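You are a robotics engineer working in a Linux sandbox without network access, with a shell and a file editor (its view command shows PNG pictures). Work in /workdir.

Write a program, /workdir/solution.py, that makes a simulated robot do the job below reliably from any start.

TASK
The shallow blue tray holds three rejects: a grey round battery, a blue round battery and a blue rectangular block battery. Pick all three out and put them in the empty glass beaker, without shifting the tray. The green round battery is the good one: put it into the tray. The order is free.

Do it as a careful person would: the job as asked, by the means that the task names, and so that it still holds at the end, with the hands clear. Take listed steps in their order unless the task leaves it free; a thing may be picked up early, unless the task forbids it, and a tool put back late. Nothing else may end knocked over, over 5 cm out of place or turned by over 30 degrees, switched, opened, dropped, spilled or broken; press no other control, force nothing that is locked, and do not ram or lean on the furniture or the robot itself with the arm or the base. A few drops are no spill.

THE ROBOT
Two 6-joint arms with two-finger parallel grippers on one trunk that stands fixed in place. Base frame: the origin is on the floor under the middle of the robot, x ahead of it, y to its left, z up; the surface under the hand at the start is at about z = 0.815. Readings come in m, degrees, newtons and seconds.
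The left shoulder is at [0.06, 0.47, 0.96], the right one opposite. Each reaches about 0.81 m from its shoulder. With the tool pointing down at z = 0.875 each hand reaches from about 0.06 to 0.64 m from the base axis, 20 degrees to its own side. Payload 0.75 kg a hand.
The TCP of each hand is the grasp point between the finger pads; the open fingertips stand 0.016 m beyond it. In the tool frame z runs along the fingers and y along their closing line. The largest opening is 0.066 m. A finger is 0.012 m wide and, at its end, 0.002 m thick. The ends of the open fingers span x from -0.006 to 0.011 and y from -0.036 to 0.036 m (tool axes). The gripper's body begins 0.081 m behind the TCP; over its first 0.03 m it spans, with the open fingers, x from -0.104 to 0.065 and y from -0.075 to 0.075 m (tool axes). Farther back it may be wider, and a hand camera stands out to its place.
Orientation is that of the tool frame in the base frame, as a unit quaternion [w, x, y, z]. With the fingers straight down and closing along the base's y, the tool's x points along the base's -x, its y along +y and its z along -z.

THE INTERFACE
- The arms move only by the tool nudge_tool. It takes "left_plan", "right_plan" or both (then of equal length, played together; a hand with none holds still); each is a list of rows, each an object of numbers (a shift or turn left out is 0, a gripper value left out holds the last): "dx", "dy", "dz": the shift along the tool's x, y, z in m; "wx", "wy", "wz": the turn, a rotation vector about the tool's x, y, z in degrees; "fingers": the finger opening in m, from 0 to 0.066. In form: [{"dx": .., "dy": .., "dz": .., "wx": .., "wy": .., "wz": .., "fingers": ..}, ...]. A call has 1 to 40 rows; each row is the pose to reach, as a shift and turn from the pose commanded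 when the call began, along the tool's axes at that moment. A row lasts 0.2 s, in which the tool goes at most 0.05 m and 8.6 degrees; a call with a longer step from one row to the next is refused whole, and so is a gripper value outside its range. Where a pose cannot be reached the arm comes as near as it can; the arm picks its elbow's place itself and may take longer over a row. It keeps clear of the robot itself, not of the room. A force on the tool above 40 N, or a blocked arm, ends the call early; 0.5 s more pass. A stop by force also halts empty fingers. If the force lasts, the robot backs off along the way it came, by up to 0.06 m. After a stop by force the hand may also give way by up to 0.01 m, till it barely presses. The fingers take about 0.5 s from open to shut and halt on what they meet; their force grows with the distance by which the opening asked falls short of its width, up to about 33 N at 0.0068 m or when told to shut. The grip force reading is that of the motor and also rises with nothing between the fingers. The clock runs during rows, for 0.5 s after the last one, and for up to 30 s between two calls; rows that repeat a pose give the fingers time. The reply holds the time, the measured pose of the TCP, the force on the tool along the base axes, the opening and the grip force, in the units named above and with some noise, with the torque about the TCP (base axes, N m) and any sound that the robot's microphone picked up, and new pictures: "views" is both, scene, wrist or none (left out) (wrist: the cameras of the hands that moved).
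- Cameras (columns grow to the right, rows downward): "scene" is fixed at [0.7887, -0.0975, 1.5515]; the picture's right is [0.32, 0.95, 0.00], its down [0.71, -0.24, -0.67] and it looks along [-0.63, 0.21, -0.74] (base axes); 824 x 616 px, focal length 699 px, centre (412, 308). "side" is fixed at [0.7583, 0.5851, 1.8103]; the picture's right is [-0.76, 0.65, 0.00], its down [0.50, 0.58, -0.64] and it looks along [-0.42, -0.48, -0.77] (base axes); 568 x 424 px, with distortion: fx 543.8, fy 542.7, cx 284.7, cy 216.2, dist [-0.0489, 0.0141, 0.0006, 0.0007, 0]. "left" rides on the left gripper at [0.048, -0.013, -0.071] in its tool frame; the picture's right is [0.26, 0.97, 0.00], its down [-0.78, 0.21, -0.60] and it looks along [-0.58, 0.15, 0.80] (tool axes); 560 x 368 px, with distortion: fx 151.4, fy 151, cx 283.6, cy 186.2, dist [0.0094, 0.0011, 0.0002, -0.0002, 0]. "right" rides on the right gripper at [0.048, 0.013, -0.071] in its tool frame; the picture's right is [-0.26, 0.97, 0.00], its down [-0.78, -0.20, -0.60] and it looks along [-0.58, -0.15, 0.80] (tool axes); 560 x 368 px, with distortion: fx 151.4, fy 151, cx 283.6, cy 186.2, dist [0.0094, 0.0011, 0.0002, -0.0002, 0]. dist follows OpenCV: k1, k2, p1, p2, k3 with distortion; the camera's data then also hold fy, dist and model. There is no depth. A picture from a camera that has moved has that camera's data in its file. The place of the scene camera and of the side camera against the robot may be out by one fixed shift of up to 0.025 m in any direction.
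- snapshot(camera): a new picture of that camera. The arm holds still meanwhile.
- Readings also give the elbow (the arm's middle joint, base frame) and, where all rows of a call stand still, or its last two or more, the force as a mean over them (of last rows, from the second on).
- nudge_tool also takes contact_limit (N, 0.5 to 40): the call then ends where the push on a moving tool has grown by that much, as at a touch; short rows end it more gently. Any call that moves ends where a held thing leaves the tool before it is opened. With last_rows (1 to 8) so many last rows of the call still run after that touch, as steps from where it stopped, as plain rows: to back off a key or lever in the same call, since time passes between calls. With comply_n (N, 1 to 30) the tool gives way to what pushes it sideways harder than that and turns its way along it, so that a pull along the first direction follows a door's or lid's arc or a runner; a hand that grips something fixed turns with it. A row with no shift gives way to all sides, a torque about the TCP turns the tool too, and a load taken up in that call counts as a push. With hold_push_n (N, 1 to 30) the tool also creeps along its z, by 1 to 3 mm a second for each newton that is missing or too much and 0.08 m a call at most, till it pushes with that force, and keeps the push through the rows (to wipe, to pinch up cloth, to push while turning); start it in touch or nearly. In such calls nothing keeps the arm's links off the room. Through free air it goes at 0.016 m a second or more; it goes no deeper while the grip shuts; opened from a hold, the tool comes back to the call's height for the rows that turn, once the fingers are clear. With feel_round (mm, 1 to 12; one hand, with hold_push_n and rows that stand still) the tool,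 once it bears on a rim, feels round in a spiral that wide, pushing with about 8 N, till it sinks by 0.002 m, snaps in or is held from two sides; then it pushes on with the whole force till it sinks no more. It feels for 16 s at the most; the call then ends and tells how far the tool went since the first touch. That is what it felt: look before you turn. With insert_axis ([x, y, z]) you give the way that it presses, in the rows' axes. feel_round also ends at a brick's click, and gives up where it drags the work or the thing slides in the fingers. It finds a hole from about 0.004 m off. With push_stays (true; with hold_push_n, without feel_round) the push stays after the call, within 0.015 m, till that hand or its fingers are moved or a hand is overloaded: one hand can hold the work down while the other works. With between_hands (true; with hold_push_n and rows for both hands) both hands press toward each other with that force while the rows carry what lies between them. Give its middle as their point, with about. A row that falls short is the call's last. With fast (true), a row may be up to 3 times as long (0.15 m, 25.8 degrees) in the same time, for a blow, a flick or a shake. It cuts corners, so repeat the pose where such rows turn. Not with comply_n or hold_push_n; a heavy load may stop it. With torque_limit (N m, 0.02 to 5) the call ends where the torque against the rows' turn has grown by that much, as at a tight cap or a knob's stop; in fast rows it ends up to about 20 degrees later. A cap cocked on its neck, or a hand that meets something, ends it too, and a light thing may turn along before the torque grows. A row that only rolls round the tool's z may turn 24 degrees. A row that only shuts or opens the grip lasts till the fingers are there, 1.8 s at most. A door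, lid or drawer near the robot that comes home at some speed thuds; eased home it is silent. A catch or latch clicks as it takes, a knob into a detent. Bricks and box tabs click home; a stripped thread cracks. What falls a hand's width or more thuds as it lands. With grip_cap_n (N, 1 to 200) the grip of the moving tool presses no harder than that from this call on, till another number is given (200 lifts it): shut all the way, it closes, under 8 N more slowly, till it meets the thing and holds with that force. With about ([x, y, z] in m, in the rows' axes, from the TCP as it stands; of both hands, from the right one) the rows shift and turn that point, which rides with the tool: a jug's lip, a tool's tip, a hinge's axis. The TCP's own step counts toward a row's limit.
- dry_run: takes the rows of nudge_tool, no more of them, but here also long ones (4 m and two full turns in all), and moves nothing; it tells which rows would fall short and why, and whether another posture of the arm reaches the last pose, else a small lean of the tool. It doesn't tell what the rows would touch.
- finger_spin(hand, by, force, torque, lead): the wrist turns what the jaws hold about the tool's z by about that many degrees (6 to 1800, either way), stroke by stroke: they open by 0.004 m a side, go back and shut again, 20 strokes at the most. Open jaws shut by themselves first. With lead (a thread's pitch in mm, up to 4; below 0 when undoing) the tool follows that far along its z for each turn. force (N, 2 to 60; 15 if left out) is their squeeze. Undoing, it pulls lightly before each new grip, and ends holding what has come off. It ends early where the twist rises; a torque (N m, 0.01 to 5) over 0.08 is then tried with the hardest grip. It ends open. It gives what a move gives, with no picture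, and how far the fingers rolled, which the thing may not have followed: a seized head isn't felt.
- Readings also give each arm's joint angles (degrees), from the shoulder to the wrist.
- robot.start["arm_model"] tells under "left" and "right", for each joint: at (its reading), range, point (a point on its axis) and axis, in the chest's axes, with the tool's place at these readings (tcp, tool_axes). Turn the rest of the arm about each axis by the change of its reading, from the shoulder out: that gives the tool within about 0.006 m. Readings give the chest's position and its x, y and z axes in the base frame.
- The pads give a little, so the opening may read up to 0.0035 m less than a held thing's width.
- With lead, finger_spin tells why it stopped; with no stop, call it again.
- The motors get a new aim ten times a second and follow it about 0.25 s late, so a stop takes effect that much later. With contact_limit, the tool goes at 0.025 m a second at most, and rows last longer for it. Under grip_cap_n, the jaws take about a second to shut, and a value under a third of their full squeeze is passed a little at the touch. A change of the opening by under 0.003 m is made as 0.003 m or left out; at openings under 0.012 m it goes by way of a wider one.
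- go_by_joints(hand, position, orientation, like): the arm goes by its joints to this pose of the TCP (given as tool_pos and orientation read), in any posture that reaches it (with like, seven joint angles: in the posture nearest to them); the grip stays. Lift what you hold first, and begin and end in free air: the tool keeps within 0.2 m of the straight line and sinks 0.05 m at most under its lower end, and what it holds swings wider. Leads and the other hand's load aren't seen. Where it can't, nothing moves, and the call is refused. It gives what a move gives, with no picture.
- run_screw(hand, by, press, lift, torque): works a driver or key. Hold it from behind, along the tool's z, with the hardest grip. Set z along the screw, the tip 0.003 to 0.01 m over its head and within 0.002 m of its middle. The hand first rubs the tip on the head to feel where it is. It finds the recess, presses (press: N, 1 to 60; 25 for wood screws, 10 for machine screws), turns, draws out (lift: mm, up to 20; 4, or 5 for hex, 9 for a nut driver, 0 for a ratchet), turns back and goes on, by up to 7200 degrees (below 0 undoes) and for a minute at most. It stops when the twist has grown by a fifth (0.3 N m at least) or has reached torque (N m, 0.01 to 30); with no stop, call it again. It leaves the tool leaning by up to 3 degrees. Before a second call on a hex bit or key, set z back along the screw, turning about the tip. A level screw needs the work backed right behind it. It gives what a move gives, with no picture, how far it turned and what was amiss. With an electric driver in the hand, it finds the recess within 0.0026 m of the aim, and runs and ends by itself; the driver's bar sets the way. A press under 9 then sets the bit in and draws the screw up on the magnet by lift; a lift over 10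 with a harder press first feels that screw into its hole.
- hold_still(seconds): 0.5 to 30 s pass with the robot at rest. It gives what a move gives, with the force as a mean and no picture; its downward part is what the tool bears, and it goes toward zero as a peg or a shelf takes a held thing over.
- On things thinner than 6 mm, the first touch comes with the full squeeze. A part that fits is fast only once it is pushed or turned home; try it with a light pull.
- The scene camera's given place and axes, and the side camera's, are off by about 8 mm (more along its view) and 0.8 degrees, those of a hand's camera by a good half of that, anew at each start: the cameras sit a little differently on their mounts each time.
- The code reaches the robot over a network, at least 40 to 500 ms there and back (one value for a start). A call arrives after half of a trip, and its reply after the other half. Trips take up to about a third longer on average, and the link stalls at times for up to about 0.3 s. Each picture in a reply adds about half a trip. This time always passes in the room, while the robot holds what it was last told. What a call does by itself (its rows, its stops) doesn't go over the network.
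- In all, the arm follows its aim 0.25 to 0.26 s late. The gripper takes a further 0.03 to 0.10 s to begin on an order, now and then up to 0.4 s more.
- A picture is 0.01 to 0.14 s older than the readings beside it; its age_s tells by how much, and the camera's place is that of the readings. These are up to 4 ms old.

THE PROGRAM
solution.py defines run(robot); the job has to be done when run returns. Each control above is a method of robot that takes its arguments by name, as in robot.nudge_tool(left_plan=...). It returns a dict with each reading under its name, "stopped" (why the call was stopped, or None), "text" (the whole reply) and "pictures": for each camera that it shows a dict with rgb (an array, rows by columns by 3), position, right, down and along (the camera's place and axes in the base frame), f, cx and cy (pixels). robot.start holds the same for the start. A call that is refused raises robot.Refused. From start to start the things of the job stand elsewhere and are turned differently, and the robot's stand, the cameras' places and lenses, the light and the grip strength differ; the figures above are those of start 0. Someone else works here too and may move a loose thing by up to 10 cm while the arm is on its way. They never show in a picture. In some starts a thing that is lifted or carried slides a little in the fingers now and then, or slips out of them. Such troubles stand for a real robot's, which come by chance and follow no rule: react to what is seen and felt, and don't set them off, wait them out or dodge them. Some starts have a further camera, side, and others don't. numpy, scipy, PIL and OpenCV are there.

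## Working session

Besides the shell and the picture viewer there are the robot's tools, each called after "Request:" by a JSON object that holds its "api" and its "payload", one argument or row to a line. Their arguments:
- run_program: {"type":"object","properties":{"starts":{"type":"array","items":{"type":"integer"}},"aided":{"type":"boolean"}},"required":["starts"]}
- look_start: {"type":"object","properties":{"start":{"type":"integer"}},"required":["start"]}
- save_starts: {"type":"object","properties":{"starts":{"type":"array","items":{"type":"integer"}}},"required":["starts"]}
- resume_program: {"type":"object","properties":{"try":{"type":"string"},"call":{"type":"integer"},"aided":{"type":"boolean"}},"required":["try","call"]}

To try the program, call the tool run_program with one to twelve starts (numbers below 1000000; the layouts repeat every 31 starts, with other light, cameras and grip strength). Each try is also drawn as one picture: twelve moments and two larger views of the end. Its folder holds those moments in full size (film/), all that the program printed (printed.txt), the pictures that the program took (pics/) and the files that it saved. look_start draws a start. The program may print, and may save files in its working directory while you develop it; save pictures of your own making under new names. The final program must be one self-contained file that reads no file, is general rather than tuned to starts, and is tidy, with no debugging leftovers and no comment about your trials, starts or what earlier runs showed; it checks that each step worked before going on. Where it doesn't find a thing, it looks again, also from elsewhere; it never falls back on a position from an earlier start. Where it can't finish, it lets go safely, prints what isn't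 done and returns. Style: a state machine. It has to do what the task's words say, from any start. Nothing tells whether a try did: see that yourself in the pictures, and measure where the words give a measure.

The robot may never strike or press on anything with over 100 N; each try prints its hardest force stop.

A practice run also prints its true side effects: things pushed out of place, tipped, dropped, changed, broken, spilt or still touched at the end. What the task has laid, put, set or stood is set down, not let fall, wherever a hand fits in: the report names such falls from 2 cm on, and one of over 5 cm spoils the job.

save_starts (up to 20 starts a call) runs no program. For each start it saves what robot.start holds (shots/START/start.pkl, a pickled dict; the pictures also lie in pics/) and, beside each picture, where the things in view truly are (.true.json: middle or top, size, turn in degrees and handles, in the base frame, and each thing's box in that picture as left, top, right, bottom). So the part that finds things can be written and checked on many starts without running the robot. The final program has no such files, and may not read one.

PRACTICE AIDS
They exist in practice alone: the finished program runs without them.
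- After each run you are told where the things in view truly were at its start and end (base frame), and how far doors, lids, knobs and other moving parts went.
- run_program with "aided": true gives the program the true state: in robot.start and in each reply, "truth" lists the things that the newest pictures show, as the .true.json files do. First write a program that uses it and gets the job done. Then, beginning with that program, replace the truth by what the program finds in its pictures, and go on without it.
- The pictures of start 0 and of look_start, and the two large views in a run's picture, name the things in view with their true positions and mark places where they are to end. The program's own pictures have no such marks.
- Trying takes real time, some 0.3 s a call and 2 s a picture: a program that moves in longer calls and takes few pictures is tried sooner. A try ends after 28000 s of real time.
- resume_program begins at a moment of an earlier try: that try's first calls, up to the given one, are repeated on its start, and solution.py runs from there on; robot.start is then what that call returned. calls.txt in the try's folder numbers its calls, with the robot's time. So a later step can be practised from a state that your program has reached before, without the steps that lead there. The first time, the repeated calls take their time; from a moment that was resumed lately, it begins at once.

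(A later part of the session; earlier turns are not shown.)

```bash
cd /workdir/dev; cat src/f_job.py
```

```text
# ---------------------------------------------------------------- the job

HOVER = 0.06
MOST_SETBACKS = 14
MOST_HEIGHT_ERROR = 0.010
MOST_SHORTFALL = 0.009
SWEEP = np.vstack([np.zeros(3), circle(0.18, 6)])

# How far the hand's height and tilt may be off when it first looks at a shape, and on a further look close by.
FIRST_LOOK = {'tray': (0.008, 3 * DEG, 3 * DEG), 'beaker': (0.005, 0.5 * DEG, 0.5 * DEG),
              'cell': (0.005, 0, 0), 'block': (0.005, 0, 0)}
FURTHER_LOOK = {'tray': (0.0005, 0.2 * DEG, 0.2 * DEG), 'beaker': (0.002, 0.2 * DEG, 0.2 * DEG),
                'cell': (0.002, 0, 0), 'block': (0.002, 0, 0)}
LEAST_SCORE = {'tray': 0.25, 'beaker': 0.25, 'cell': 0.35, 'block': 0.35}


class State(Enum):
    PREPARE = auto()
    SURVEY = auto()
    CHOOSE = auto()
    APPROACH = auto()
    GRASP = auto()
    CARRY = auto()
    RELEASE = auto()
    VERIFY = auto()
    RECOVER = auto()
    FINISH = auto()
    DONE = auto()


class Job:
    """Each state is a method that does its step, checks it and returns the next state."""

    def __init__(self, robot):
        self.robot = robot
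        self.arms = [Arm(robot, 'left'), Arm(robot, 'right')]
        self.world = {}
        self.to_do = list(BATTERIES)
        self.given_up = {}
        self.overviews = {}
        self.first_overviews = {}
        self.beaker_floor = None
        self.battery = None
        self.place = None
        self.plan = None
        self.replanned = False
        self.setbacks = 0

    def run(self):
        state = State.PREPARE
        while state is not State.DONE:
            try:
                state = getattr(self, state.name.lower())()
            except (Interrupted, self.robot.Refused) as trouble:
                state = self.setback(f'{state.name.lower()} was cut short: {trouble}', State.RECOVER)
        for name, reason in self.given_up.items():
            print(f'Not done: the {name} is not in its place ({reason}).')
        if not self.given_up and not self.to_do:
            print('Done: the three rejects are in the beaker and the green battery is in the tray.')

    def setback(self, what, state=State.SURVEY):
        """Something is not as thought, so nothing that was seen before is trusted any more."""
        print(f'Setback: {what}')
        self.world.clear()
        return self.again(state, 1)

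    def again(self, state, weight=0.25):
        """Go back to that state, unless the job has gone back too often."""
        self.setbacks += weight
        if self.setbacks <= MOST_SETBACKS:
            return state
        self.give_up(self.to_do, 'too many setbacks')
        if self.setbacks > MOST_SETBACKS + 3:
            return State.DONE
        return state if state is State.RECOVER else State.FINISH

    def give_up(self, names, reason):
        self.given_up.update(dict.fromkeys(names, reason))
        self.to_do = [name for name in self.to_do if name not in self.given_up]

    @property
    def due(self):
        """The batteries whose turn it is: the rejects first, so that the good one finds room in the tray."""
        return [name for name in self.to_do if name != GOOD] or self.to_do[:]

    # ------------------------------------------------------------ states

    def prepare(self):
        for arm in self.arms:
            self.arm = arm
            arm.regain()
            arm.travel(arm.rest_place, DOWN, fingers=MAX_OPENING)
            pictures = [self.robot.start['pictures'][arm.name], arm.picture()]
            eye, axes, share = calibrate_mount(pictures, arm.name)
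            if share < 0.7:
                arm.travel(arm.rest_place + [0.05, -0.3 * arm.base[1], -0.07], about(Y, 15 * DEG) @ DOWN)
                eye, axes, share = calibrate_mount(pictures + [arm.picture()], arm.name)
            arm.mount = eye, axes
            arm.park()
        return State.SURVEY

    def survey(self):
        """Find whatever is needed next and has no known place."""
        for arm in self.arms:
            arm.park()
        self.overviews = {name: fixed_view(self.robot.snapshot(camera=name)['pictures'][name])
                          for name in self.robot.start['pictures'] if name not in ('left', 'right')}
        self.first_overviews = self.first_overviews or self.overviews
        for name in ('tray', 'beaker'):
            if name not in self.world and not self.seek(name):
                self.give_up(self.to_do, f'the {name} was not found')
                return State.FINISH
        for view in self.overviews.values():
            align(view, self.world['tray'])
        if self.arm.held is not None:
            return State.CARRY
        for name in self.due:
            if name not in self.world and not self.seek(name):
                if name != GOOD and self.beaker_has_gained():
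                    self.to_do.remove(name)
                else:
                    self.give_up([name], 'it was not found')
        return State.CHOOSE

    def choose(self):
        if GOOD in self.to_do and GOOD in self.world and self.in_tray(self.world[GOOD]):
            self.to_do.remove(GOOD)
        if not self.to_do:
            return State.FINISH
        if any(name not in self.world for name in ('tray', 'beaker', *self.due)):
            return State.SURVEY
        self.battery, self.plan = self.plan_pick(self.arms, self.due)
        if self.plan is None:
            hemmed_in = [self.world[name] for name in self.due if self.world[name].clutter is not None]
            for battery in hemmed_in:
                battery.clutter = battery.clutter.lowered()
            if not hemmed_in:
                self.give_up(self.due, 'no hand can get at it')
            return State.CHOOSE
        self.use(self.plan.arm)
        self.replanned = False
        return State.APPROACH

    def approach(self):
        """Hover over the battery and see whether the planned grasp still suits it."""
        arm, plan, expected = self.arm, self.plan, self.world[self.battery]
        arm.travel(plan.position + HOVER * Z, plan.axes, fingers=plan.opening, views='wrist')
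        if not self.sight_battery(FIRST_LOOK, 0.02):
            return self.lost(self.battery)
        if self.beaker_has_moved():
            return self.lost('beaker')
        battery = self.world[self.battery]
        if expected.clutter is not None:
            battery.clutter = going_along(expected.clutter, expected, battery)
        axes = about(Z, yaw_change(expected, battery))[None] @ plan.axes
        fit = shifted_grasp if self.replanned else centred_grasp
        self.plan = fit(arm, battery, axes, np.zeros(1), plan.opening, obstacles(self.world, battery))
        if self.plan is None:
            self.plan, self.replanned = self.plan_pick([arm], [battery.name])[1], True
        if self.plan is None:
            return self.again(State.CHOOSE)
        suits = self.plan.opening == plan.opening and self.hovers_over(self.plan)
        return State.GRASP if suits else self.again(State.APPROACH)

    def grasp(self):
        arm, opening = self.arm, self.plan.opening
        offset = self.plan.position - grasp_position(self.world[self.battery], self.plan.axes, opening)

        def target(axes):
            return grasp_position(self.world[self.battery], axes, opening) + offset

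        in_tray = self.world[self.battery].on_tray_floor
        shortfall = self.close_in(target, lambda: self.sight_battery(FURTHER_LOOK, 0.004), (0.028, LAST_BIT), in_tray)
        if shortfall > MOST_SHORTFALL:
            arm.lift_off()
            return self.lost(self.battery)
        held = as_held(self.world[self.battery], *arm.pose())
        arm.set_fingers(0, rows=7)
        if not grips(arm, held):
            arm.set_fingers(opening)
            arm.lift_off()
            self.to_do.sort(key=lambda name: name == self.battery)
            return self.setback(f'the fingers missed the {self.battery}')
        arm.held = held
        del self.world[self.battery]
        arm.lift_off()
        return State.CARRY

    def carry(self):
        """Bring the battery over its place and see whether the planned release still suits."""
        arm = self.arm
        self.place = 'tray' if self.battery == GOOD else 'beaker'
        self.plan = plan_delivery(arm, arm.held, self.world)
        if self.plan is None:
            self.place, self.plan = None, self.plan_relay(arm, arm.held, self.world)
            if self.plan is None:
                self.give_up(self.to_do, f'no place was found for the {self.battery}')
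                return State.FINISH
        plan, place = self.plan, self.world.get(self.place)
        arm.travel(plan.position + self.hover_height() * Z, plan.axes, views='wrist')
        if not grips(arm, arm.held):
            return self.setback(f'the {self.battery} has slipped out', State.RECOVER)
        if not self.sight_place(FIRST_LOOK, 0.025):
            return self.lost(self.place)
        if place is not None:
            self.plan = replace(plan, position=plan.position + self.world[self.place].centre - place.centre)
        return State.RELEASE if self.hovers_over(self.plan) else self.again(State.CARRY)

    def release(self):
        arm, plan = self.arm, self.plan
        spot = plan.position + plan.axes @ arm.held.centre
        if self.place is not None:
            spot = self.world[self.place].local(spot)

        def target(axes):
            middle = spot if self.place is None else self.world[self.place].world(spot)
            if self.place == 'beaker':
                return middle - axes @ arm.held.centre
            return set_down_position(arm.held, axes, np.r_[middle[:2], surface_under(middle, self.world.get('tray'))])

        rise, spare = 0.03, MOST_SHORTFALL
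        if self.place == 'beaker':
            # What lies in the beaker may stop the hand early. That will do if the battery is well inside by then.
            depth = self.world['beaker'].top - arm.held.carried_by(plan.position, plan.axes).bottom
            rise, spare = self.hover_height() - 0.025, max(depth - 0.015, spare)
        if self.close_in(target, lambda: self.sight_place(FURTHER_LOOK, 0.008), [rise], self.place == 'tray') > spare:
            arm.lift_off()
            return self.lost(self.place)
        if not grips(arm, arm.held):
            return self.setback(f'the {self.battery} has slipped out', State.RECOVER)
        laid, arm.held = arm.held.carried_by(*arm.pose()), None
        arm.set_fingers(plan.opening)
        arm.lift_off()
        if self.place != 'beaker':
            self.world[self.battery] = standing(laid, self.world.get('tray'))
        return State.VERIFY

    def verify(self):
        """See from above that the battery is where it was let go."""
        if self.place == 'beaker':
            if not self.beaker_has_gained():
                return self.setback(f'the {self.battery} does not show in the beaker')
            self.to_do.remove(self.battery)
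            return State.CHOOSE
        laid = self.world.pop(self.battery)
        self.look_for(self.place or self.battery, laid.centre, [laid.centre])
        return self.again(State.CHOOSE)

    def recover(self):
        arm = self.arm
        arm.regain()
        arm.parked = False
        if arm.held is not None and not grips(arm, arm.held):
            arm.held = None
        return State.SURVEY if self.to_do else State.FINISH

    def finish(self):
        """Lay down anything still held and take both hands away."""
        arm = self.arm
        if arm.held is not None:
            plan = self.plan_relay(arm, arm.held, self.world)
            if plan is not None:
                arm.travel(plan.position + 0.03 * Z, plan.axes)
                arm.creep(plan.position, plan.axes, LAST_BIT)
                arm.sink((plan.position + plan.axes @ TIP)[2])
                arm.held = None
                arm.set_fingers(plan.opening)
                arm.lift_off()
        for arm in self.arms:
            arm.park()
        return State.DONE

    # ------------------------------------------------------------ moving

    def use(self, arm):
        for other in self.arms:
            if other is not arm:
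                other.park()
        self.arm = arm

    def hover_height(self):
        """How far above the release pose the hand and its load are well clear of their place."""
        if self.place != 'beaker':
            return HOVER
        held = self.arm.held
        points = np.vstack([tip_corners(self.plan.opening), held.world(held.corners())])
        return self.world['beaker'].top + 0.035 - self.plan.position[2] - lowest(points, self.plan.axes)

    def hovers_over(self, plan):
        position, axes = self.arm.pose()
        wanted = self.arm.within_reach(np.r_[plan.position[:2], position[2]], plan.axes)
        return length(wanted - position) < 0.014 and length(turn_vector(axes.T @ plan.axes)) < 9 * DEG

    def close_in(self, target, sight, rises, in_tray):
        """Come down to target(axes), looking again at each of the rises above it.

        Returns how far the hand falls short: infinitely, if it broke off because the way was not as seen before.
        In the tray the hand must not end too low, or its fingers would drag the tray along.
        """
        arm, axes = self.arm, self.plan.axes
        for rise in rises:
            arm.creep(target(axes), axes, rise, views='wrist')
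            if not sight():
                return np.inf
        if rises[-1] > LAST_BIT:
            arm.creep(target(axes), axes, LAST_BIT)
        for _ in range(2):
            axes = arm.pose()[1]
            if arm.line_up(target(axes), axes):
                break
        lower = arm.settle if in_tray else arm.sink
        return lower((target(axes) + axes @ TIP)[2])

    def plan_pick(self, arms, names):
        """One of the batteries and its grasp: to take it straight to its place, if possible, and with room to spare."""
        for deliver, tight in ((plan_delivery, False), (self.plan_relay, False), (self.plan_relay, True)):
            for name in names:
                plan = plan_move(arms, self.world[name], self.world, deliver, tight)
                if plan is not None:
                    return name, plan
        return None, None

    def plan_relay(self, arm, held, world):
        """Lay the battery on bare table where both hands can reach it."""
        spots = combinations(np.arange(0.28, 0.53, 0.04), np.arange(-0.2, 0.21, 0.04), [TABLE])
        spots = spots[np.any([is_bare(view, spots) for view in self.overviews.values()], axis=0)]
        costs = (np.max([length(spots - each.base) for each in self.arms], axis=0) / 0.2) ** 2
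        order = np.argsort(costs)[:12]
        return plan_set_down(arm, held, spots[order], costs[order], others(world, held.name)) if len(spots) else None

    # ------------------------------------------------------------ looking

    def lost(self, name):
        return self.setback(f'the {name} is no longer where it was')

    def beaker_has_moved(self):
        """Whether a fixed camera clearly shows the beaker elsewhere than it did in the survey."""
        for name, old in self.overviews.items():
            new = View(self.robot.snapshot(camera=name)['pictures'][name], old.eye, old.axes, old.pivot)
            (before, sure), (now, surer) = (relocate(view, self.world['beaker'], 0.12) for view in (old, new))
            if min(sure, surer) > 0.45 and length(now.centre - before.centre) > 0.025:
                return True
        return False

    def in_tray(self, thing):
        return 'tray' in self.world and self.world['tray'].surrounds(thing.centre)

    def view(self):
        """The working hand's view, without what its fingers and its load hide."""
        arm, view = self.arm, self.arm.look()
        if arm.held is not None:
            load = arm.held.carried_by(*arm.pose())
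            view.hide(load.world(load.corners()), 3)
        return view

    def accept(self, view, thing, score, looks):
        """Fit the thing exactly. If it fits, note its pose and what that tells about the hand's."""
        battery = thing.shape in ('cell', 'block')
        if score < LEAST_SCORE[thing.shape] * (0.5 if battery and looks is FURTHER_LOOK else 1):
            return False
        # In the tray its rim tells the hand's height better. A battery that tells an unlikely one is propped up.
        spread = np.zeros(3) if battery and self.in_tray(thing) else looks[thing.shape]
        fitted, skew, share = refine(view, thing, spread)
        if battery and abs(self.arm.skew[0] + skew[0]) > max(MOST_HEIGHT_ERROR, abs(self.arm.skew[0])):
            fitted, skew, share = refine(view, thing, np.zeros(3))
        if share < (0.25 if battery else 0.55):
            # Between the fingers a battery's edges may not show; if its colour does, the noted pose stands.
            return battery and looks is FURTHER_LOOK and score > 0.3
        self.arm.adjust(view, skew)
        if thing.shape == 'tray' and 'tray' in self.world:
            for name, item in self.world.items():
                if name in BATTERIES and self.in_tray(item):
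                    self.world[name] = going_along(item, self.world['tray'], fitted)
        self.world[thing.name] = standing(fitted, self.world.get('tray')) if battery else fitted
        return True

    def sight(self, view, name, looks, radius):
        """Update a thing that should be within radius of its noted place; False if it is not there."""
        thing = self.world[name]
        if name == 'tray':
            shifted, score = (thing, 1) if looks is FURTHER_LOOK else relocate(view, thing, radius)
            better = max((thing, shifted), key=lambda guess: refine(view, guess, looks['tray'])[2])
            return self.accept(view, better, score, looks)
        if name in self.to_do and looks is FIRST_LOOK:
            found = locate(view, MODELS[name], self.world.get('tray'), [(thing.centre, radius)])
            # In doubt, it still lies on the same side.
            merits = [clarity(view, battery, score) + 0.06 * np.isclose(battery.half_height, thing.half_height)
                      for battery, score in found]
            return self.accept(view, *found[np.argmax(merits)], looks)
        return self.accept(view, *relocate(view, thing, radius), looks)

    def sight_battery(self, looks, radius):
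        view = self.view()
        if self.in_tray(self.world[self.battery]):
            if not self.sight(view, 'tray', looks, radius) and looks is FIRST_LOOK:
                return False
            radius = min(radius, 0.012)
        return self.sight(view, self.battery, looks, radius)

    def sight_place(self, looks, radius):
        view = self.view()
        return self.place is None or self.sight(view, self.place, looks, radius)

    def look_at(self, point, slant=0):
        """The view of a hand from above the point; None if no hand gets there.

        A slanted look comes from another side after each setback.
        """
        way = about(Z, 2.4 * self.setbacks) @ about(Y, slant) @ -Z
        plan = plan_look(self.arms if self.arm.held is None else [self.arm], point, way)
        if plan is None:
            return None
        self.use(plan.arm)
        self.arm.travel(plan.position, plan.axes, views='wrist', **self.arm.open_if_empty)
        return self.view()

    def look_for(self, name, point, hints):
        """Look from above the point for the thing, anywhere in the picture."""
        model = MODELS[name]
        view = self.look_at(np.r_[point[:2], TABLE + 2 * model.half[2]], 22 * DEG * (self.setbacks >= 2))
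        if view is None:
            return False
        if name not in BATTERIES:
            found = [entry for entry in candidates(view, model) if entry[1] > 0.4]
        else:
            if self.world['tray'].side_distance(point) > 0.03 or not self.sight(view, 'tray', FIRST_LOOK, 0.025):
                view.hide(self.world['tray'].world(self.world['tray'].corners()), 0)
            self.hide_known(view, name)
            found = clear_batteries(view, model, self.world['tray'], hints)
        seen = any(self.accept(view, thing, score, FIRST_LOOK) for thing, score in found[:2])
        if seen and name == 'tray':
            self.list_tray(view)
        if seen and name == 'beaker' and self.beaker_floor is None:
            self.beaker_floor = beaker_floor(view, self.world[name])
        if seen and name in BATTERIES and not self.in_tray(self.world[name]):
            self.note_clutter(view, name, point)
        return seen

    def note_clutter(self, view, name, point):
        """Map what lies around a battery on the table, from above it if the view was aimed elsewhere."""
        if length((self.world[name].centre - point)[:2]) > 0.04:
            above = self.look_at(self.world[name].centre)
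            if above is not None and self.sight(above, name, FIRST_LOOK, 0.03):
                view = above
        self.world[name].clutter = find_clutter(view, self.world[name], self.world.values())

    def hide_known(self, view, name):
        """Leave out the things that could be taken for the named battery."""
        if name in BATTERIES:
            for thing in others(self.world, name):
                if thing.shape != 'tray':
                    view.hide(thing.world(thing.corners()), 0)

    def list_tray(self, view):
        """Note the batteries that lie in the tray."""
        tray = self.world['tray']
        view.clear *= tray_area(view, tray)
        wanted = [MODELS[name] for name in self.to_do if name != getattr(self.arm.held, 'name', None)]
        for colour in ('blue', 'green', 'grey'):
            for battery, score in read_tray(view, [model for model in wanted if model.colour == colour], tray)[0]:
                if self.accept(view, battery, score, FIRST_LOOK):
                    view.hide(battery.world(battery.corners()), 0)

    def hints(self, name):
        """Where the fixed cameras suggest the thing. A reject is in the tray, or where something has changed."""
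        tray, found = self.world.get('tray'), []
        for camera, overview in self.overviews.items():
            view = copy.deepcopy(overview)
            self.hide_known(view, name)
            if name in REJECTS:
                view.clear *= view.differs_from(self.first_overviews[camera]) | tray_area(view, tray)
            found += [(clarity(view, thing, score), thing.centre)
                      for thing, score in candidates(view, MODELS[name], tray) if score > LEAST_SCORE[thing.shape]]
        points = []
        for _, centre in sorted(found, key=lambda entry: -entry[0]):
            if all(length(centre - point) > 0.05 for point in points):
                points.append(centre)
        return points[:3]

    def seek(self, name):
        """Look for the thing where there are hints of it, and then all round the tray."""
        middle = self.world['tray'].centre if 'tray' in self.world else np.r_[np.mean(WORK_AREA, axis=1), TABLE]
        hints = self.hints(name)
        return any(self.look_for(name, point, hints) for point in (*hints, *(middle + SWEEP)))

    def beaker_has_gained(self):
        """Whether something has come to lie in the beaker since the last look into it."""
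        beaker = self.world['beaker']
        view = self.look_at(beaker.centre + beaker.half[2] * Z)
        if view is None or not self.sight(view, 'beaker', FIRST_LOOK, 0.05):
            return False
        before, self.beaker_floor = self.beaker_floor, beaker_floor(view, self.world['beaker'])
        return has_gained(before, self.beaker_floor)


def grips(arm, held):
    return -0.0045 < arm.opening - width_of(held) < 0.0025


def yaw_change(before, after):
    """The smallest turn about the vertical that lays one pose of a symmetric thing on the other."""
    k = np.abs(before.axes[2]).argmin() if before.shape == 'block' else 0
    a, b = before.axes[:, k], after.axes[:, k]
    return (np.arctan2(np.cross(a, b)[2], a @ b) + np.pi / 2) % np.pi - np.pi / 2


def going_along(thing, before, after):
    """The thing, shifted and turned about the vertical like a neighbour whose pose has been corrected."""
    spin, shift = about(Z, yaw_change(before, after)), (after.centre - before.centre) * [1, 1, 0]
    return thing.at(before.centre + shift + spin @ (thing.centre - before.centre), spin @ thing.axes)


def fixed_view(picture):
    axes = Rotation.from_matrix(np.array([picture['right'], picture['down'], picture['along']]).T).as_matrix()
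    eye = np.array(picture['position'], float)
    return View(picture, eye, axes, eye)


def align(view, tray):
    """Shift a fixed camera so that it sees the tray where the hand's camera does."""
    seen, score = relocate(view, tray, 0.06)
    if score > 0.3:
        view.eye = view.eye + tray.centre - seen.centre


def run(robot):
    Job(robot).run()
```

```bash
cd /workdir/dev; cat src/d_arm.py src/e_plan.py
```

```text
# ---------------------------------------------------------------- the arms

SHOULDER = 1
CRUISE = TABLE + 0.165
JOINT_LOW = np.array([-170, -95, 10, -110, 15, -165]) * DEG
JOINT_HIGH = np.array([170, 66, 170, 110, 120, 165]) * DEG
USUAL_LAG = np.array([[-0.12, -2.2, -0.8, -0.15, -0.18, -0.2], [0.12, -0.4, -0.15, 0.12, 0.18, 0.15]]) * DEG
LAG_RANGE = np.array([0.6, 2.5, 1.2, 0.6, 0.9, 0.8]) * DEG
GRIP_FORCE = 60
LAST_BIT = 0.012


def stretch(height):
    """How far from the shoulder the wrist may go at that height above it.

    Only work near the table gets the full reach: in a nearly straight arm, friction reads as a large force.
    """
    return np.interp(height, [0.11, 0.21], [0.592, 0.572])


class Interrupted(Exception):
    """A move ended before its last row."""


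class Arm:
    """One arm. Poses are those of the real hand: the readings, corrected by what its camera has shown.

    A joint stops short of its aim by friction and sag. That lag is kept for either way of turning,
    measured anew after each move and added to the next aim.
    """

    def __init__(self, robot, name):
        self.robot, self.name = robot, name
        model, chest = robot.start['arm_model'][name], np.array(robot.start['chest position'])
        points = np.array(model['point'])
        upper = points[3] - points[1]
        self.base = chest + points[1]
        self.upper, self.fore, self.hand = length(np.array([upper, points[5] - points[3], model['tcp'] - points[5]]))
        self.crook = np.arctan2(upper @ np.cross(model['axis'][1], Z), upper[2]) - model['at'][1] * DEG
        self.mount = nominal_mount(name)
        self.skew = np.zeros(3)
        self.lag = USUAL_LAG.copy()
        self.rising = np.zeros(6, int)
        self.held = None
        self.parked = False
        self.note(robot.start)
        self.aim = self.q.copy()

    def forward(self, q):
        upper, fore = q[1] + self.crook, q[1] + q[2]
        wrist = (self.upper * np.array([np.sin(upper), 0, np.cos(upper)])
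                 + self.fore * np.array([np.sin(fore), 0, np.cos(fore)]))
        waist = about(Z, q[0])
        axes = waist @ about(Y, fore) @ Rotation.from_euler('ZYZ', q[3:]).as_matrix()
        return self.base + waist @ wrist + self.hand * axes[:, 2], axes

    def inverse(self, position, axes):
        wrist = position - self.hand * axes[..., 2] - self.base
        span = length(wrist)
        waist = np.arctan2(wrist[..., 1], wrist[..., 0])
        polar = np.arccos(wrist[..., 2] / span)
        excess = self.upper ** 2 - self.fore ** 2
        shoulder = polar - np.arccos(np.clip((span ** 2 + excess) / (2 * self.upper * span), -1, 1)) - self.crook
        fore = polar + np.arccos(np.clip((span ** 2 - excess) / (2 * self.fore * span), -1, 1))
        rest = about(Y, -fore) @ about(Z, -waist) @ axes
        return np.stack([waist, shoulder, fore - shoulder, np.arctan2(rest[..., 1, 2], rest[..., 0, 2]),
                         np.arccos(np.clip(rest[..., 2, 2], -1, 1)), np.arctan2(rest[..., 2, 1], -rest[..., 2, 0])], -1)

    @property
    def tilt(self):
        return turn([self.skew[1], self.skew[2], 0])

    def pose(self, q=None):
        position, axes = self.forward(self.q if q is None else q)
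        return position + self.skew[0] * Z, self.tilt @ axes

    def tip(self, q=None):
        position, axes = self.pose(q)
        return position + axes @ TIP

    @property
    def radius(self):
        return length((self.tip() - self.base)[:2])

    def joints(self, position, axes):
        return self.inverse(position - self.skew[0] * Z, self.tilt.T @ axes)

    def to_wrist(self, position, axes):
        return position - self.skew[0] * Z - self.hand * axes[..., 2] @ self.tilt - self.base

    def within_reach(self, position, axes):
        """The position, drawn level toward the shoulder as far as it takes to reach it."""
        wrist = self.to_wrist(position, axes)
        level = wrist * [1, 1, 0]
        beyond = length(level) - np.sqrt(np.maximum(stretch(wrist[..., 2]) ** 2 - wrist[..., 2] ** 2, 0))
        return position - unit(level) * np.maximum(beyond, 0)[..., None]

    def strain(self, position, axes):
        """A cost for poses near the end of the reach or of a joint's range; infinite beyond."""
        q, wrist = self.joints(position, axes), self.to_wrist(position, axes)
        span = length(wrist)
        room = np.minimum(q - JOINT_LOW, JOINT_HIGH - q)
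        cost = (np.maximum(span - 0.57, 0) / 0.012) ** 2
        cost += np.sum(np.maximum(1 - room[..., 3:] / (20 * DEG), 0) ** 2, -1)
        possible = (span < stretch(wrist[..., 2]) - 0.002) & (room.min(-1) > 0)
        return np.where(possible, cost + (q[..., 5] / (150 * DEG)) ** 2, np.inf)

    def with_fixed_elbow(self, q, position, axes):
        """Joints near q that put the fingertips where that pose has them; the tool may lean a little."""
        free = [0, 1, 3, 4, 5]

        def miss(joints):
            return np.r_[position + axes @ TIP - self.tip(joints), 0.005 * turn_vector(axes @ self.pose(joints)[1].T)]

        q = q.copy()
        for _ in range(4):
            error = miss(q)
            slopes = np.stack([(error - miss(q + 1e-5 * np.eye(6)[k])) / 1e-5 for k in free], 1)
            q[free] += np.linalg.lstsq(slopes, error, rcond=None)[0]
        return q

    def note(self, reply):
        w, x, y, z = reply[self.name + '_orientation']
        self.q = self.inverse(np.array(reply[self.name + '_tool_pos']), Rotation.from_quat([x, y, z, w]).as_matrix())
        self.opening = reply[self.name + '_grip_width']
        self.reply = reply

    def send(self, aims, **options):
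        """Play aims, given as joint angles, as rows of nudge_tool."""
        fingers = {'fingers': float(options.pop('fingers'))} if 'fingers' in options else {}
        self.parked = False
        for first in range(0, len(aims), 40):
            start, start_axes = self.forward(self.aim)
            rows = []
            for aim in aims[first:first + 40]:
                position, axes = self.forward(aim)
                values = np.r_[(position - start) @ start_axes, turn_vector(start_axes.T @ axes) / DEG]
                rows.append(dict(zip(('dx', 'dy', 'dz', 'wx', 'wy', 'wz'), map(float, values)), **fingers))
            self.note(self.robot.nudge_tool(**{self.name + '_plan': rows}, **options))
            self.aim = aim
            if self.reply['stopped']:
                raise Interrupted(self.reply['stopped'])

    def follow(self, path, **options):
        """Bring the joints themselves along the path, and come to rest."""
        aims, aim, last = [], self.aim, self.q
        for q in path:
            moves = np.abs(q - last) > 0.03 * DEG
            self.rising = np.where(moves, q > last, self.rising)
            last = np.where(moves, q, last)
            following = np.where(moves, q + self.lag[self.rising, range(6)], aim)
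            count = self.rows_between(aim, following, 0.045, 8 * DEG)
            aims += list(np.linspace(aim, following, count + 1)[1:])
            aim = following
        self.send(aims + [aim] * 2, **options)
        self.lag[self.rising, range(6)] = self.aim - self.q
        self.lag = np.clip(self.lag, USUAL_LAG - LAG_RANGE, USUAL_LAG + LAG_RANGE)

    def rows_between(self, a, b, shift, angle):
        (start, start_axes), (end, end_axes) = self.forward(a), self.forward(b)
        turned = max(length(turn_vector(start_axes.T @ end_axes)), np.abs(b - a).max() / 2)
        return int(max(length(end - start) / shift, turned / angle)) + 1

    def column(self, q):
        """Joints on the way from q straight up to cruising height."""
        position, axes = self.pose(q)
        rise = CRUISE - self.tip(q)[2]
        steps = np.linspace(0, rise, int(rise / 0.02) + 2) if rise > 0.003 else [0]
        return [self.joints(self.within_reach(position + step * Z, axes), axes) for step in steps]

    def crossing(self, a, b):
        """Joints on a straight way from a to b that starts and ends softly."""
        start, end = self.pose(a)[0], self.pose(b)[0]
        path = []
        for phase in np.linspace(0, np.pi, self.rows_between(a, b, 0.022, 4.5 * DEG) + 2)[1:]:
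            share = (1 - np.cos(phase)) / 2
            axes = self.pose(a + share * (b - a))[1]
            path.append(self.joints(self.within_reach(start + share * (end - start), axes), axes))
        return path

    def travel(self, position, axes, **options):
        """Go up, across above everything of the job, and down to the pose. The fingers move only once they are up."""
        up = self.column(self.q)
        if len(up) > 1:
            self.follow(up[1:])
        if self.tip(self.aim - USUAL_LAG[self.rising, range(6)])[2] > self.tip()[2] + 0.008:
            self.restate(self.aim)
        self.lag = USUAL_LAG.copy()
        down = self.column(self.joints(self.within_reach(position, axes), axes))[::-1]
        self.follow(self.crossing(self.q, down[0]) + down[1:], **options)

    def restate(self, aim):
        """Give the aim outright. Rows only count from the last aim, which the robot changes when it gives way."""
        position, axes = self.forward(aim)
        x, y, z, w = Rotation.from_matrix(axes).as_quat().tolist()
        self.note(self.robot.go_by_joints(hand=self.name, position=position.tolist(), orientation=[w, x, y, z],
                                          like=self.reply[self.name + '_joint angles']))
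        self.aim = aim
        self.rising = (self.aim - self.q > USUAL_LAG.mean(0)).astype(int)

    def creep(self, position, axes, rise, **options):
        """A short, exact move to that far above the pose, from where sink() leads to it.

        The elbow keeps still, so that its play stays out of it.
        """
        arc = min(rise, LAST_BIT)
        goal = self.with_fixed_elbow(self.q, position + (rise - arc) * Z, axes)
        goal[SHOULDER] -= arc / self.radius
        self.follow(np.linspace(self.q, goal, self.rows_between(self.q, goal, 0.005, 2 * DEG) + 1)[1:], **options)

    def line_up(self, position, axes):
        """Whether the shoulder alone would bring the fingertips to that pose; if not, turn the other joints to suit."""
        goal = self.with_fixed_elbow(self.q, position, axes)
        goal[SHOULDER] = self.q[SHOULDER]
        if length(self.tip(goal) - self.tip()) < 0.0022:
            return True
        self.follow([goal])
        return False

    def sink(self, height):
        """Lower the fingertips to that height by the shoulder alone, in steps that make up for its sticking.

        Returns how far above it they have ended, which is more than a little only if they stand on something.
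        """
        down = np.eye(6)[SHOULDER] / self.radius
        aim = self.aim.copy()
        aim[SHOULDER] = max(aim[SHOULDER], self.q[SHOULDER] + self.lag[1, SHOULDER])
        left, owed = self.tip()[2] - height, 0
        while left > 0.0016:
            if owed > 1.2 * DEG * self.radius:
                self.send([aim - owed * down] * 2)
                break
            step = max(left - owed - 0.005, 0.0015)
            aim = aim + step * down
            self.send([aim] * 2)
            sunk = left - (self.tip()[2] - height)
            left, owed = left - sunk, max(owed + step - sunk, 0)
        return left

    def settle(self, height):
        """Like sink(), but if the shoulder has jumped too far, the fingertips are brought back up."""
        left = self.sink(height)
        for _ in range(4):
            if left > -0.001:
                break
            self.lag[1, SHOULDER] += left / self.radius / 2
            self.lift_off(-0.001 - left, 0.25 * DEG)
            left = self.sink(height + 0.0004) + 0.0004
        return left

    def lift_off(self, rise=0.003, step=0.7 * DEG):
        """Start upward by the shoulder alone, so that nothing is dragged while its friction turns round."""
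        height, aim = self.tip()[2] + rise, self.aim.copy()
        aim[SHOULDER] = min(aim[SHOULDER], self.q[SHOULDER] + 0.8 * self.lag[0, SHOULDER])
        for _ in np.arange(0, 4 * DEG, step):
            aim = aim - step * np.eye(6)[SHOULDER]
            self.send(list(np.linspace(self.aim, aim, 4)[1:]))
            if self.tip()[2] > height:
                break
        self.rising[SHOULDER] = 0
        self.lag[0, SHOULDER] = self.aim[SHOULDER] - self.q[SHOULDER]

    def set_fingers(self, opening, rows=4):
        self.send([self.aim] * rows, fingers=np.clip(opening, 0, MAX_OPENING), grip_cap_n=GRIP_FORCE)

    def look(self):
        """The view of the hand's camera, without what the fingers hide."""
        picture = (self.reply.get('pictures') or {}).get(self.name) or self.picture()
        position, axes = self.pose()
        view = View(picture, position + axes @ self.mount[0], axes @ self.mount[1], position)
        hide_fingers(view, position, axes, self.opening)
        return view

    def picture(self):
        return self.robot.snapshot(camera=self.name)['pictures'][self.name]

    def adjust(self, view, skew):
        view.correct(skew)
        self.skew = self.skew + skew

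    @property
    def rest_place(self):
        return np.array([0.28, 0.9 * self.base[1], TABLE + 0.27])

    @property
    def open_if_empty(self):
        return {'fingers': MAX_OPENING} if self.held is None else {}

    def park(self):
        if not self.parked:
            self.travel(self.rest_place, DOWN, **self.open_if_empty)
            self.parked = True

    def regain(self):
        """Get clear of the table and give the arm a known aim, when its aim is not known."""
        position, axes = self.pose()
        if position[2] < CRUISE:
            lifted = self.within_reach(np.r_[position[:2], CRUISE + 0.04], axes)
            rows = [dict(zip(('dx', 'dy', 'dz'), map(float, share * (lifted - position) @ axes)))
                    for share in np.linspace(0, 1, 11)[1:]]
            self.note(self.robot.nudge_tool(**{self.name + '_plan': rows}))
            position, axes = self.pose()
        self.restate(self.joints(self.within_reach(position + 0.03 * Z, axes), axes))


# ---------------------------------------------------------------- choosing poses

BODY = (((-0.039, -0.075, -0.112), (0.030, 0.075, -0.076)),
        ((0.030, -0.026, -0.100), (0.066, 0.026, -0.072)),
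        ((-0.105, -0.027, -0.145), (-0.039, 0.027, -0.100)),
        ((-0.030, -0.030, -0.230), (0.030, 0.030, -0.112)))
TRAY_CLEARANCE = 0.0033
SET_DOWN_GAP = 0.0045
DEEPEST_PINCH = 0.020


@dataclass
class Plan:
    arm: Arm
    position: np.ndarray
    axes: np.ndarray
    opening: float
    cost: float


def tool_axes(heading, pitch, roll):
    """Tool down and closing across the heading, its tip swung along the heading, then rolled about it."""
    return about(Z, heading) @ about(X, roll) @ about(Y, -pitch) @ DOWN


def box_skin(low, high):
    ticks = [np.linspace(a, b, int((b - a) / 0.02) + 2) for a, b in zip(low, high)]
    points = combinations(*ticks)
    return points[(np.isclose(points, low) | np.isclose(points, high)).any(1)]


BODY_POINTS = np.vstack([box_skin(*box) for box in BODY])


def finger_points(opening):
    heights = 0.016 - np.array([0, 3, 6, 10, 14, 18, 22, 27, 33, 40, 48, 57, 66, 82]) / 1000
    table = np.array(FINGER)[::-1]
    sections = np.array([np.interp(heights, table[:, 0], column) for column in table.T]).T
    return np.vstack([finger_corners(opening, side, sections) for side in (-1, 1)])


def tip_corners(opening):
    return np.vstack([finger_corners(opening, side, FINGER[:1]) for side in (-1, 1)])


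def lowest(points, axes):
    """How high above the TCP the lowest of these points of the tool is."""
    return (axes[..., 2, :] @ points.T).min(-1)


def crowding(gap, wanted):
    """A cost for a gap narrower than wanted; infinite where hardly any is left."""
    return np.where(gap < 0.25 * wanted, np.inf, 10 * np.maximum(1 - gap / wanted, 0) ** 2)


def best_plan(arm, positions, axes, costs, opening, things, spot, held=None, slack=0):
    """The cheapest pose at the spot that the arm can come down to without touching the things.

    With some slack, the fingertips may brush past the low ones.
    """
    costs = costs + arm.strain(positions, axes)
    order = np.argsort(costs)[:np.isfinite(costs).sum()]
    slim = finger_points(opening)
    if held is not None:
        slim = np.vstack([slim, held.world(held.corners())])
    points = np.vstack([slim, BODY_POINTS])
    best = None
    for first in range(0, len(order), 32):
        batch = order[first:first + 32]
        if best is not None and costs[batch[0]] >= best.cost:
            break
        turned = points @ axes[batch].transpose(0, 2, 1)
        cloud = np.stack([arm.within_reach(positions[batch] + rise * Z, axes[batch])[:, None] + turned
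                          for rise in (0, 0.04, 0.08)], 1)
        total = costs[batch] + crowding(cloud[:, 0, len(slim):, 2].min(1) - TABLE, 0.05)
        for thing in things:
            within = thing.surrounds(spot)
            if thing.shape == 'beaker' and not within:
                total += crowding(thing.distance(cloud, within).min((1, 2)), 0.025)
            elif length(thing.centre - positions[batch[0]]) < 0.2:
                wanted = 0.009 if within and held is not None else 0.004
                total += crowding(thing.distance(cloud[:, 0], within).min(1) + slack, wanted + slack)
        k = total.argmin()
        if total[k] < (np.inf if best is None else best.cost):
            best = Plan(arm, positions[batch[k]], axes[batch[k]], opening, total[k])
    return best


def pinches(battery, widest):
    """Headings along which the battery can be pinched, each with its width."""
    across = [(axis, half) for axis, half in zip(battery.axes.T, battery.half)
              if abs(axis[2]) < 0.5 and 2 * half < widest]
    return [(np.arctan2(-side * axis[0], side * axis[1]), 2 * half) for axis, half in across for side in (1, -1)]


def grasp_position(battery, axes, opening):
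    """Where the TCP goes so that the pads meet the battery's middle, or its upper part if it is tall."""
    low = max(battery.bottom + TRAY_CLEARANCE * battery.on_tray_floor, battery.top - DEEPEST_PINCH)
    height = low - lowest(tip_corners(opening - 0.007), axes)
    tip = axes @ TIP
    back = (max(battery.centre[2], low + 0.008 * (battery.shape == 'block')) - height - tip[..., 2]) / axes[..., 2, 2]
    position = battery.centre - tip - axes[..., 2] * back[..., None]
    position[..., 2] = height
    return position


def centred_grasp(arm, battery, axes, costs, opening, things):
    """The best grasp with one of these tool axes that leaves room all round."""
    return best_plan(arm, grasp_position(battery, axes, opening), axes, costs, opening, things, battery.centre)


def shifted_grasp(arm, battery, axes, costs, opening, things):
    """The same for a battery close to something: the grasp may be off its middle or less deep, and brush past."""
    spare_depth = min(2 * battery.half_height - TRAY_CLEARANCE, DEEPEST_PINCH) - 0.009
    across = unit(axes[0, :, 1] * [1, 1, 0])
    long = np.abs(np.cross(across, Z) @ battery.axes) @ battery.half > 0.02
    options = combinations([0, -3, 3] + [-8, 8, -13, 13] * int(long), [0, -2, 2, -3.5, 3.5, -5, 5],
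                           [0, 0.5, 1] if battery.shape == 'block' else [0])
    shifts = options @ np.array([0.001 * np.cross(across, Z), 0.001 * across, spare_depth * Z])
    positions = grasp_position(battery, axes, opening)[:, None] + shifts
    costs = costs[:, None] + np.sum((options / [4, 3, 1]) ** 2, 1)
    return best_plan(arm, positions.reshape(-1, 3), np.repeat(axes, len(shifts), axis=0), costs.ravel(), opening,
                     things, battery.centre, slack=0.005)


def plan_grasp(arm, battery, pitch, things):
    round_one = battery.shape == 'cell'
    options = combinations(np.arange(-15, 16, 5), np.arange(-15, 16, 7.5))
    costs = np.sum((options / ([8, 10] if round_one else [5, 7])) ** 2, 1) + (pitch / (28 * DEG)) ** 2
    roll, twist = options.T * DEG
    return cheapest(centred_grasp(arm, battery, tool_axes(heading + twist, pitch, roll), costs + 50 * width,
                                  width + (0.013 if round_one and battery.on_tray_floor else 0.020), things)
                    for heading, width in pinches(battery, 0.03))


def plan_tight_grasp(arm, battery, pitch, things):
    """A grasp with the fingers opened only a little, if need be by the battery's ends."""
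    step_between_tips = np.linspace(-0.005, 0.005, 9)
    costs = (step_between_tips / 0.0035) ** 2 + (pitch / (28 * DEG)) ** 2
    return cheapest(shifted_grasp(arm, battery, tool_axes(heading, pitch, np.arcsin(step_between_tips / width)),
                                  costs + 30 * width, width + 0.009, things)
                    for heading, width in pinches(battery, MAX_OPENING))


def cheapest(plans):
    return min(filter(None, plans), key=lambda plan: plan.cost, default=None)


def as_held(battery, position, axes):
    """The battery in the tool frame once the fingers, closing at that pose, have squared and centred it."""
    held = battery.seen_from(position, axes)
    if held.shape == 'cell' and abs(held.axes[1, 0]) < 0.5:
        along = unit(held.axes[:, 0] * [1, 0, 1])
        squared = np.array([along, Y, np.cross(along, Y)]).T
    else:
        across = held.axes[:, np.abs(held.axes[1]).argmax()]
        squared = turn(np.cross(across * np.sign(across[1]), Y)) @ held.axes
    return held.at(held.centre * [1, 0, 1], squared)


def width_of(held):
    return 2 * np.abs(held.axes[1]) @ held.half


def plan_drop(arm, held, beaker, things):
    """A pose that holds the battery as deep in the beaker as there is room for."""
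    heading, pitch, roll, depth = combinations(np.arange(0, 360, 20) * DEG, np.arange(-40, 41, 10) * DEG,
                                               np.arange(-30, 31, 10) * DEG, [0.028, 0.022, 0.016, 0.010, 0.004]).T
    axes = tool_axes(heading, pitch, roll)
    positions = np.r_[beaker.centre[:2], beaker.top] - depth[:, None] * Z - axes @ held.centre
    turned = arm.joints(positions, axes)[:, 5] - arm.q[5]
    costs = ((pitch / (35 * DEG)) ** 2 + (roll / (20 * DEG)) ** 2 + ((0.028 - depth) / 0.014) ** 2
             + (turned / (150 * DEG)) ** 2)
    return best_plan(arm, positions, axes, costs, width_of(held) + 0.006, things, beaker.centre, held)


def set_down_position(held, axes, spot):
    """Where the TCP goes so that battery and fingertips end just above the spot."""
    points = np.vstack([tip_corners(width_of(held) + 0.006), held.world(held.corners())])
    position = spot - axes @ held.centre
    position[..., 2] = spot[..., 2] + SET_DOWN_GAP - lowest(points, axes)
    return position


def plan_set_down(arm, held, spots, spot_costs, things):
    """A pose that lays the battery level on one of the spots."""
    by_its_sleeve = held.shape == 'cell' and abs(held.axes[1, 0]) < 0.5
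    along = held.axes[:, 0 if by_its_sleeve else np.abs(held.axes[0]).argmax()]
    heading, slant, roll, index = combinations(np.arange(0, 360, 15) * DEG, np.array([-8, 0, 8]) * DEG,
                                               np.arange(-16, 17, 8) * DEG, range(len(spots))).T
    index = index.astype(int)
    axes = tool_axes(heading, np.arctan(-along[2] / along[0]) + slant, roll)
    costs = (slant / (5 * DEG)) ** 2 + (roll / (10 * DEG)) ** 2 + spot_costs[index]
    return best_plan(arm, set_down_position(held, axes, spots[index]), axes, costs, width_of(held) + 0.006,
                     things, spots[0], held)


def others(world, name):
    return [thing for thing in world.values() if thing.name != name]


def obstacles(world, battery):
    return others(world, battery.name) + [battery.clutter] * (battery.clutter is not None)


def plan_delivery(arm, held, world):
    things = others(world, held.name)
    if held.name != GOOD:
        return plan_drop(arm, held, world['beaker'], things)
    tray = world['tray']
    spots = combinations([-0.008, 0, 0.008], [-0.03, -0.015, 0, 0.015, 0.03], [TRAY_FLOOR - tray.half[2]])
    return plan_set_down(arm, held, tray.world(spots), (length(spots[:, :2]) / 0.03) ** 2, things)


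def plan_move(arms, battery, world, deliver, tight):
    """The best grasp of the battery from which it can also be delivered; its cost covers both."""
    things = obstacles(world, battery)
    planner, step = (plan_tight_grasp, 12) if tight else (plan_grasp, 6)
    grasps = [planner(arm, battery, pitch, things) for arm in arms for pitch in np.arange(-48, 49, step) * DEG]
    best = None
    for grasp in sorted(filter(None, grasps), key=lambda plan: plan.cost):
        if best is not None and grasp.cost >= best.cost:
            break
        delivery = deliver(grasp.arm, as_held(battery, grasp.position, grasp.axes), world)
        if delivery is not None:
            best = cheapest([best, replace(grasp, cost=grasp.cost + delivery.cost)])
    return best


def plan_look(arms, point, way):
    """A pose, at cruising height or above, that looks about that way and has the point clear of the fingers."""
    heading, pitch, roll = combinations(np.arange(-90, 91, 15) * DEG, np.arange(-20, 61, 10) * DEG,
                                        np.arange(-20, 21, 10) * DEG).T
    axes = tool_axes(heading, pitch, roll)
    sight = axes @ unit(np.array([-0.1, 0, 1]))
    eyes = point - sight * np.maximum(0.2, (CRUISE + 0.09 - point[2]) / -sight[:, 2])[:, None]
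    costs = (length(sight - way) / (20 * DEG)) ** 2 + (roll / (20 * DEG)) ** 2
    return cheapest(best_plan(arm, eyes - axes @ arm.mount[0], axes, costs + 0.3 * arm.parked, MAX_OPENING, [], point)
                    for arm in arms)
```

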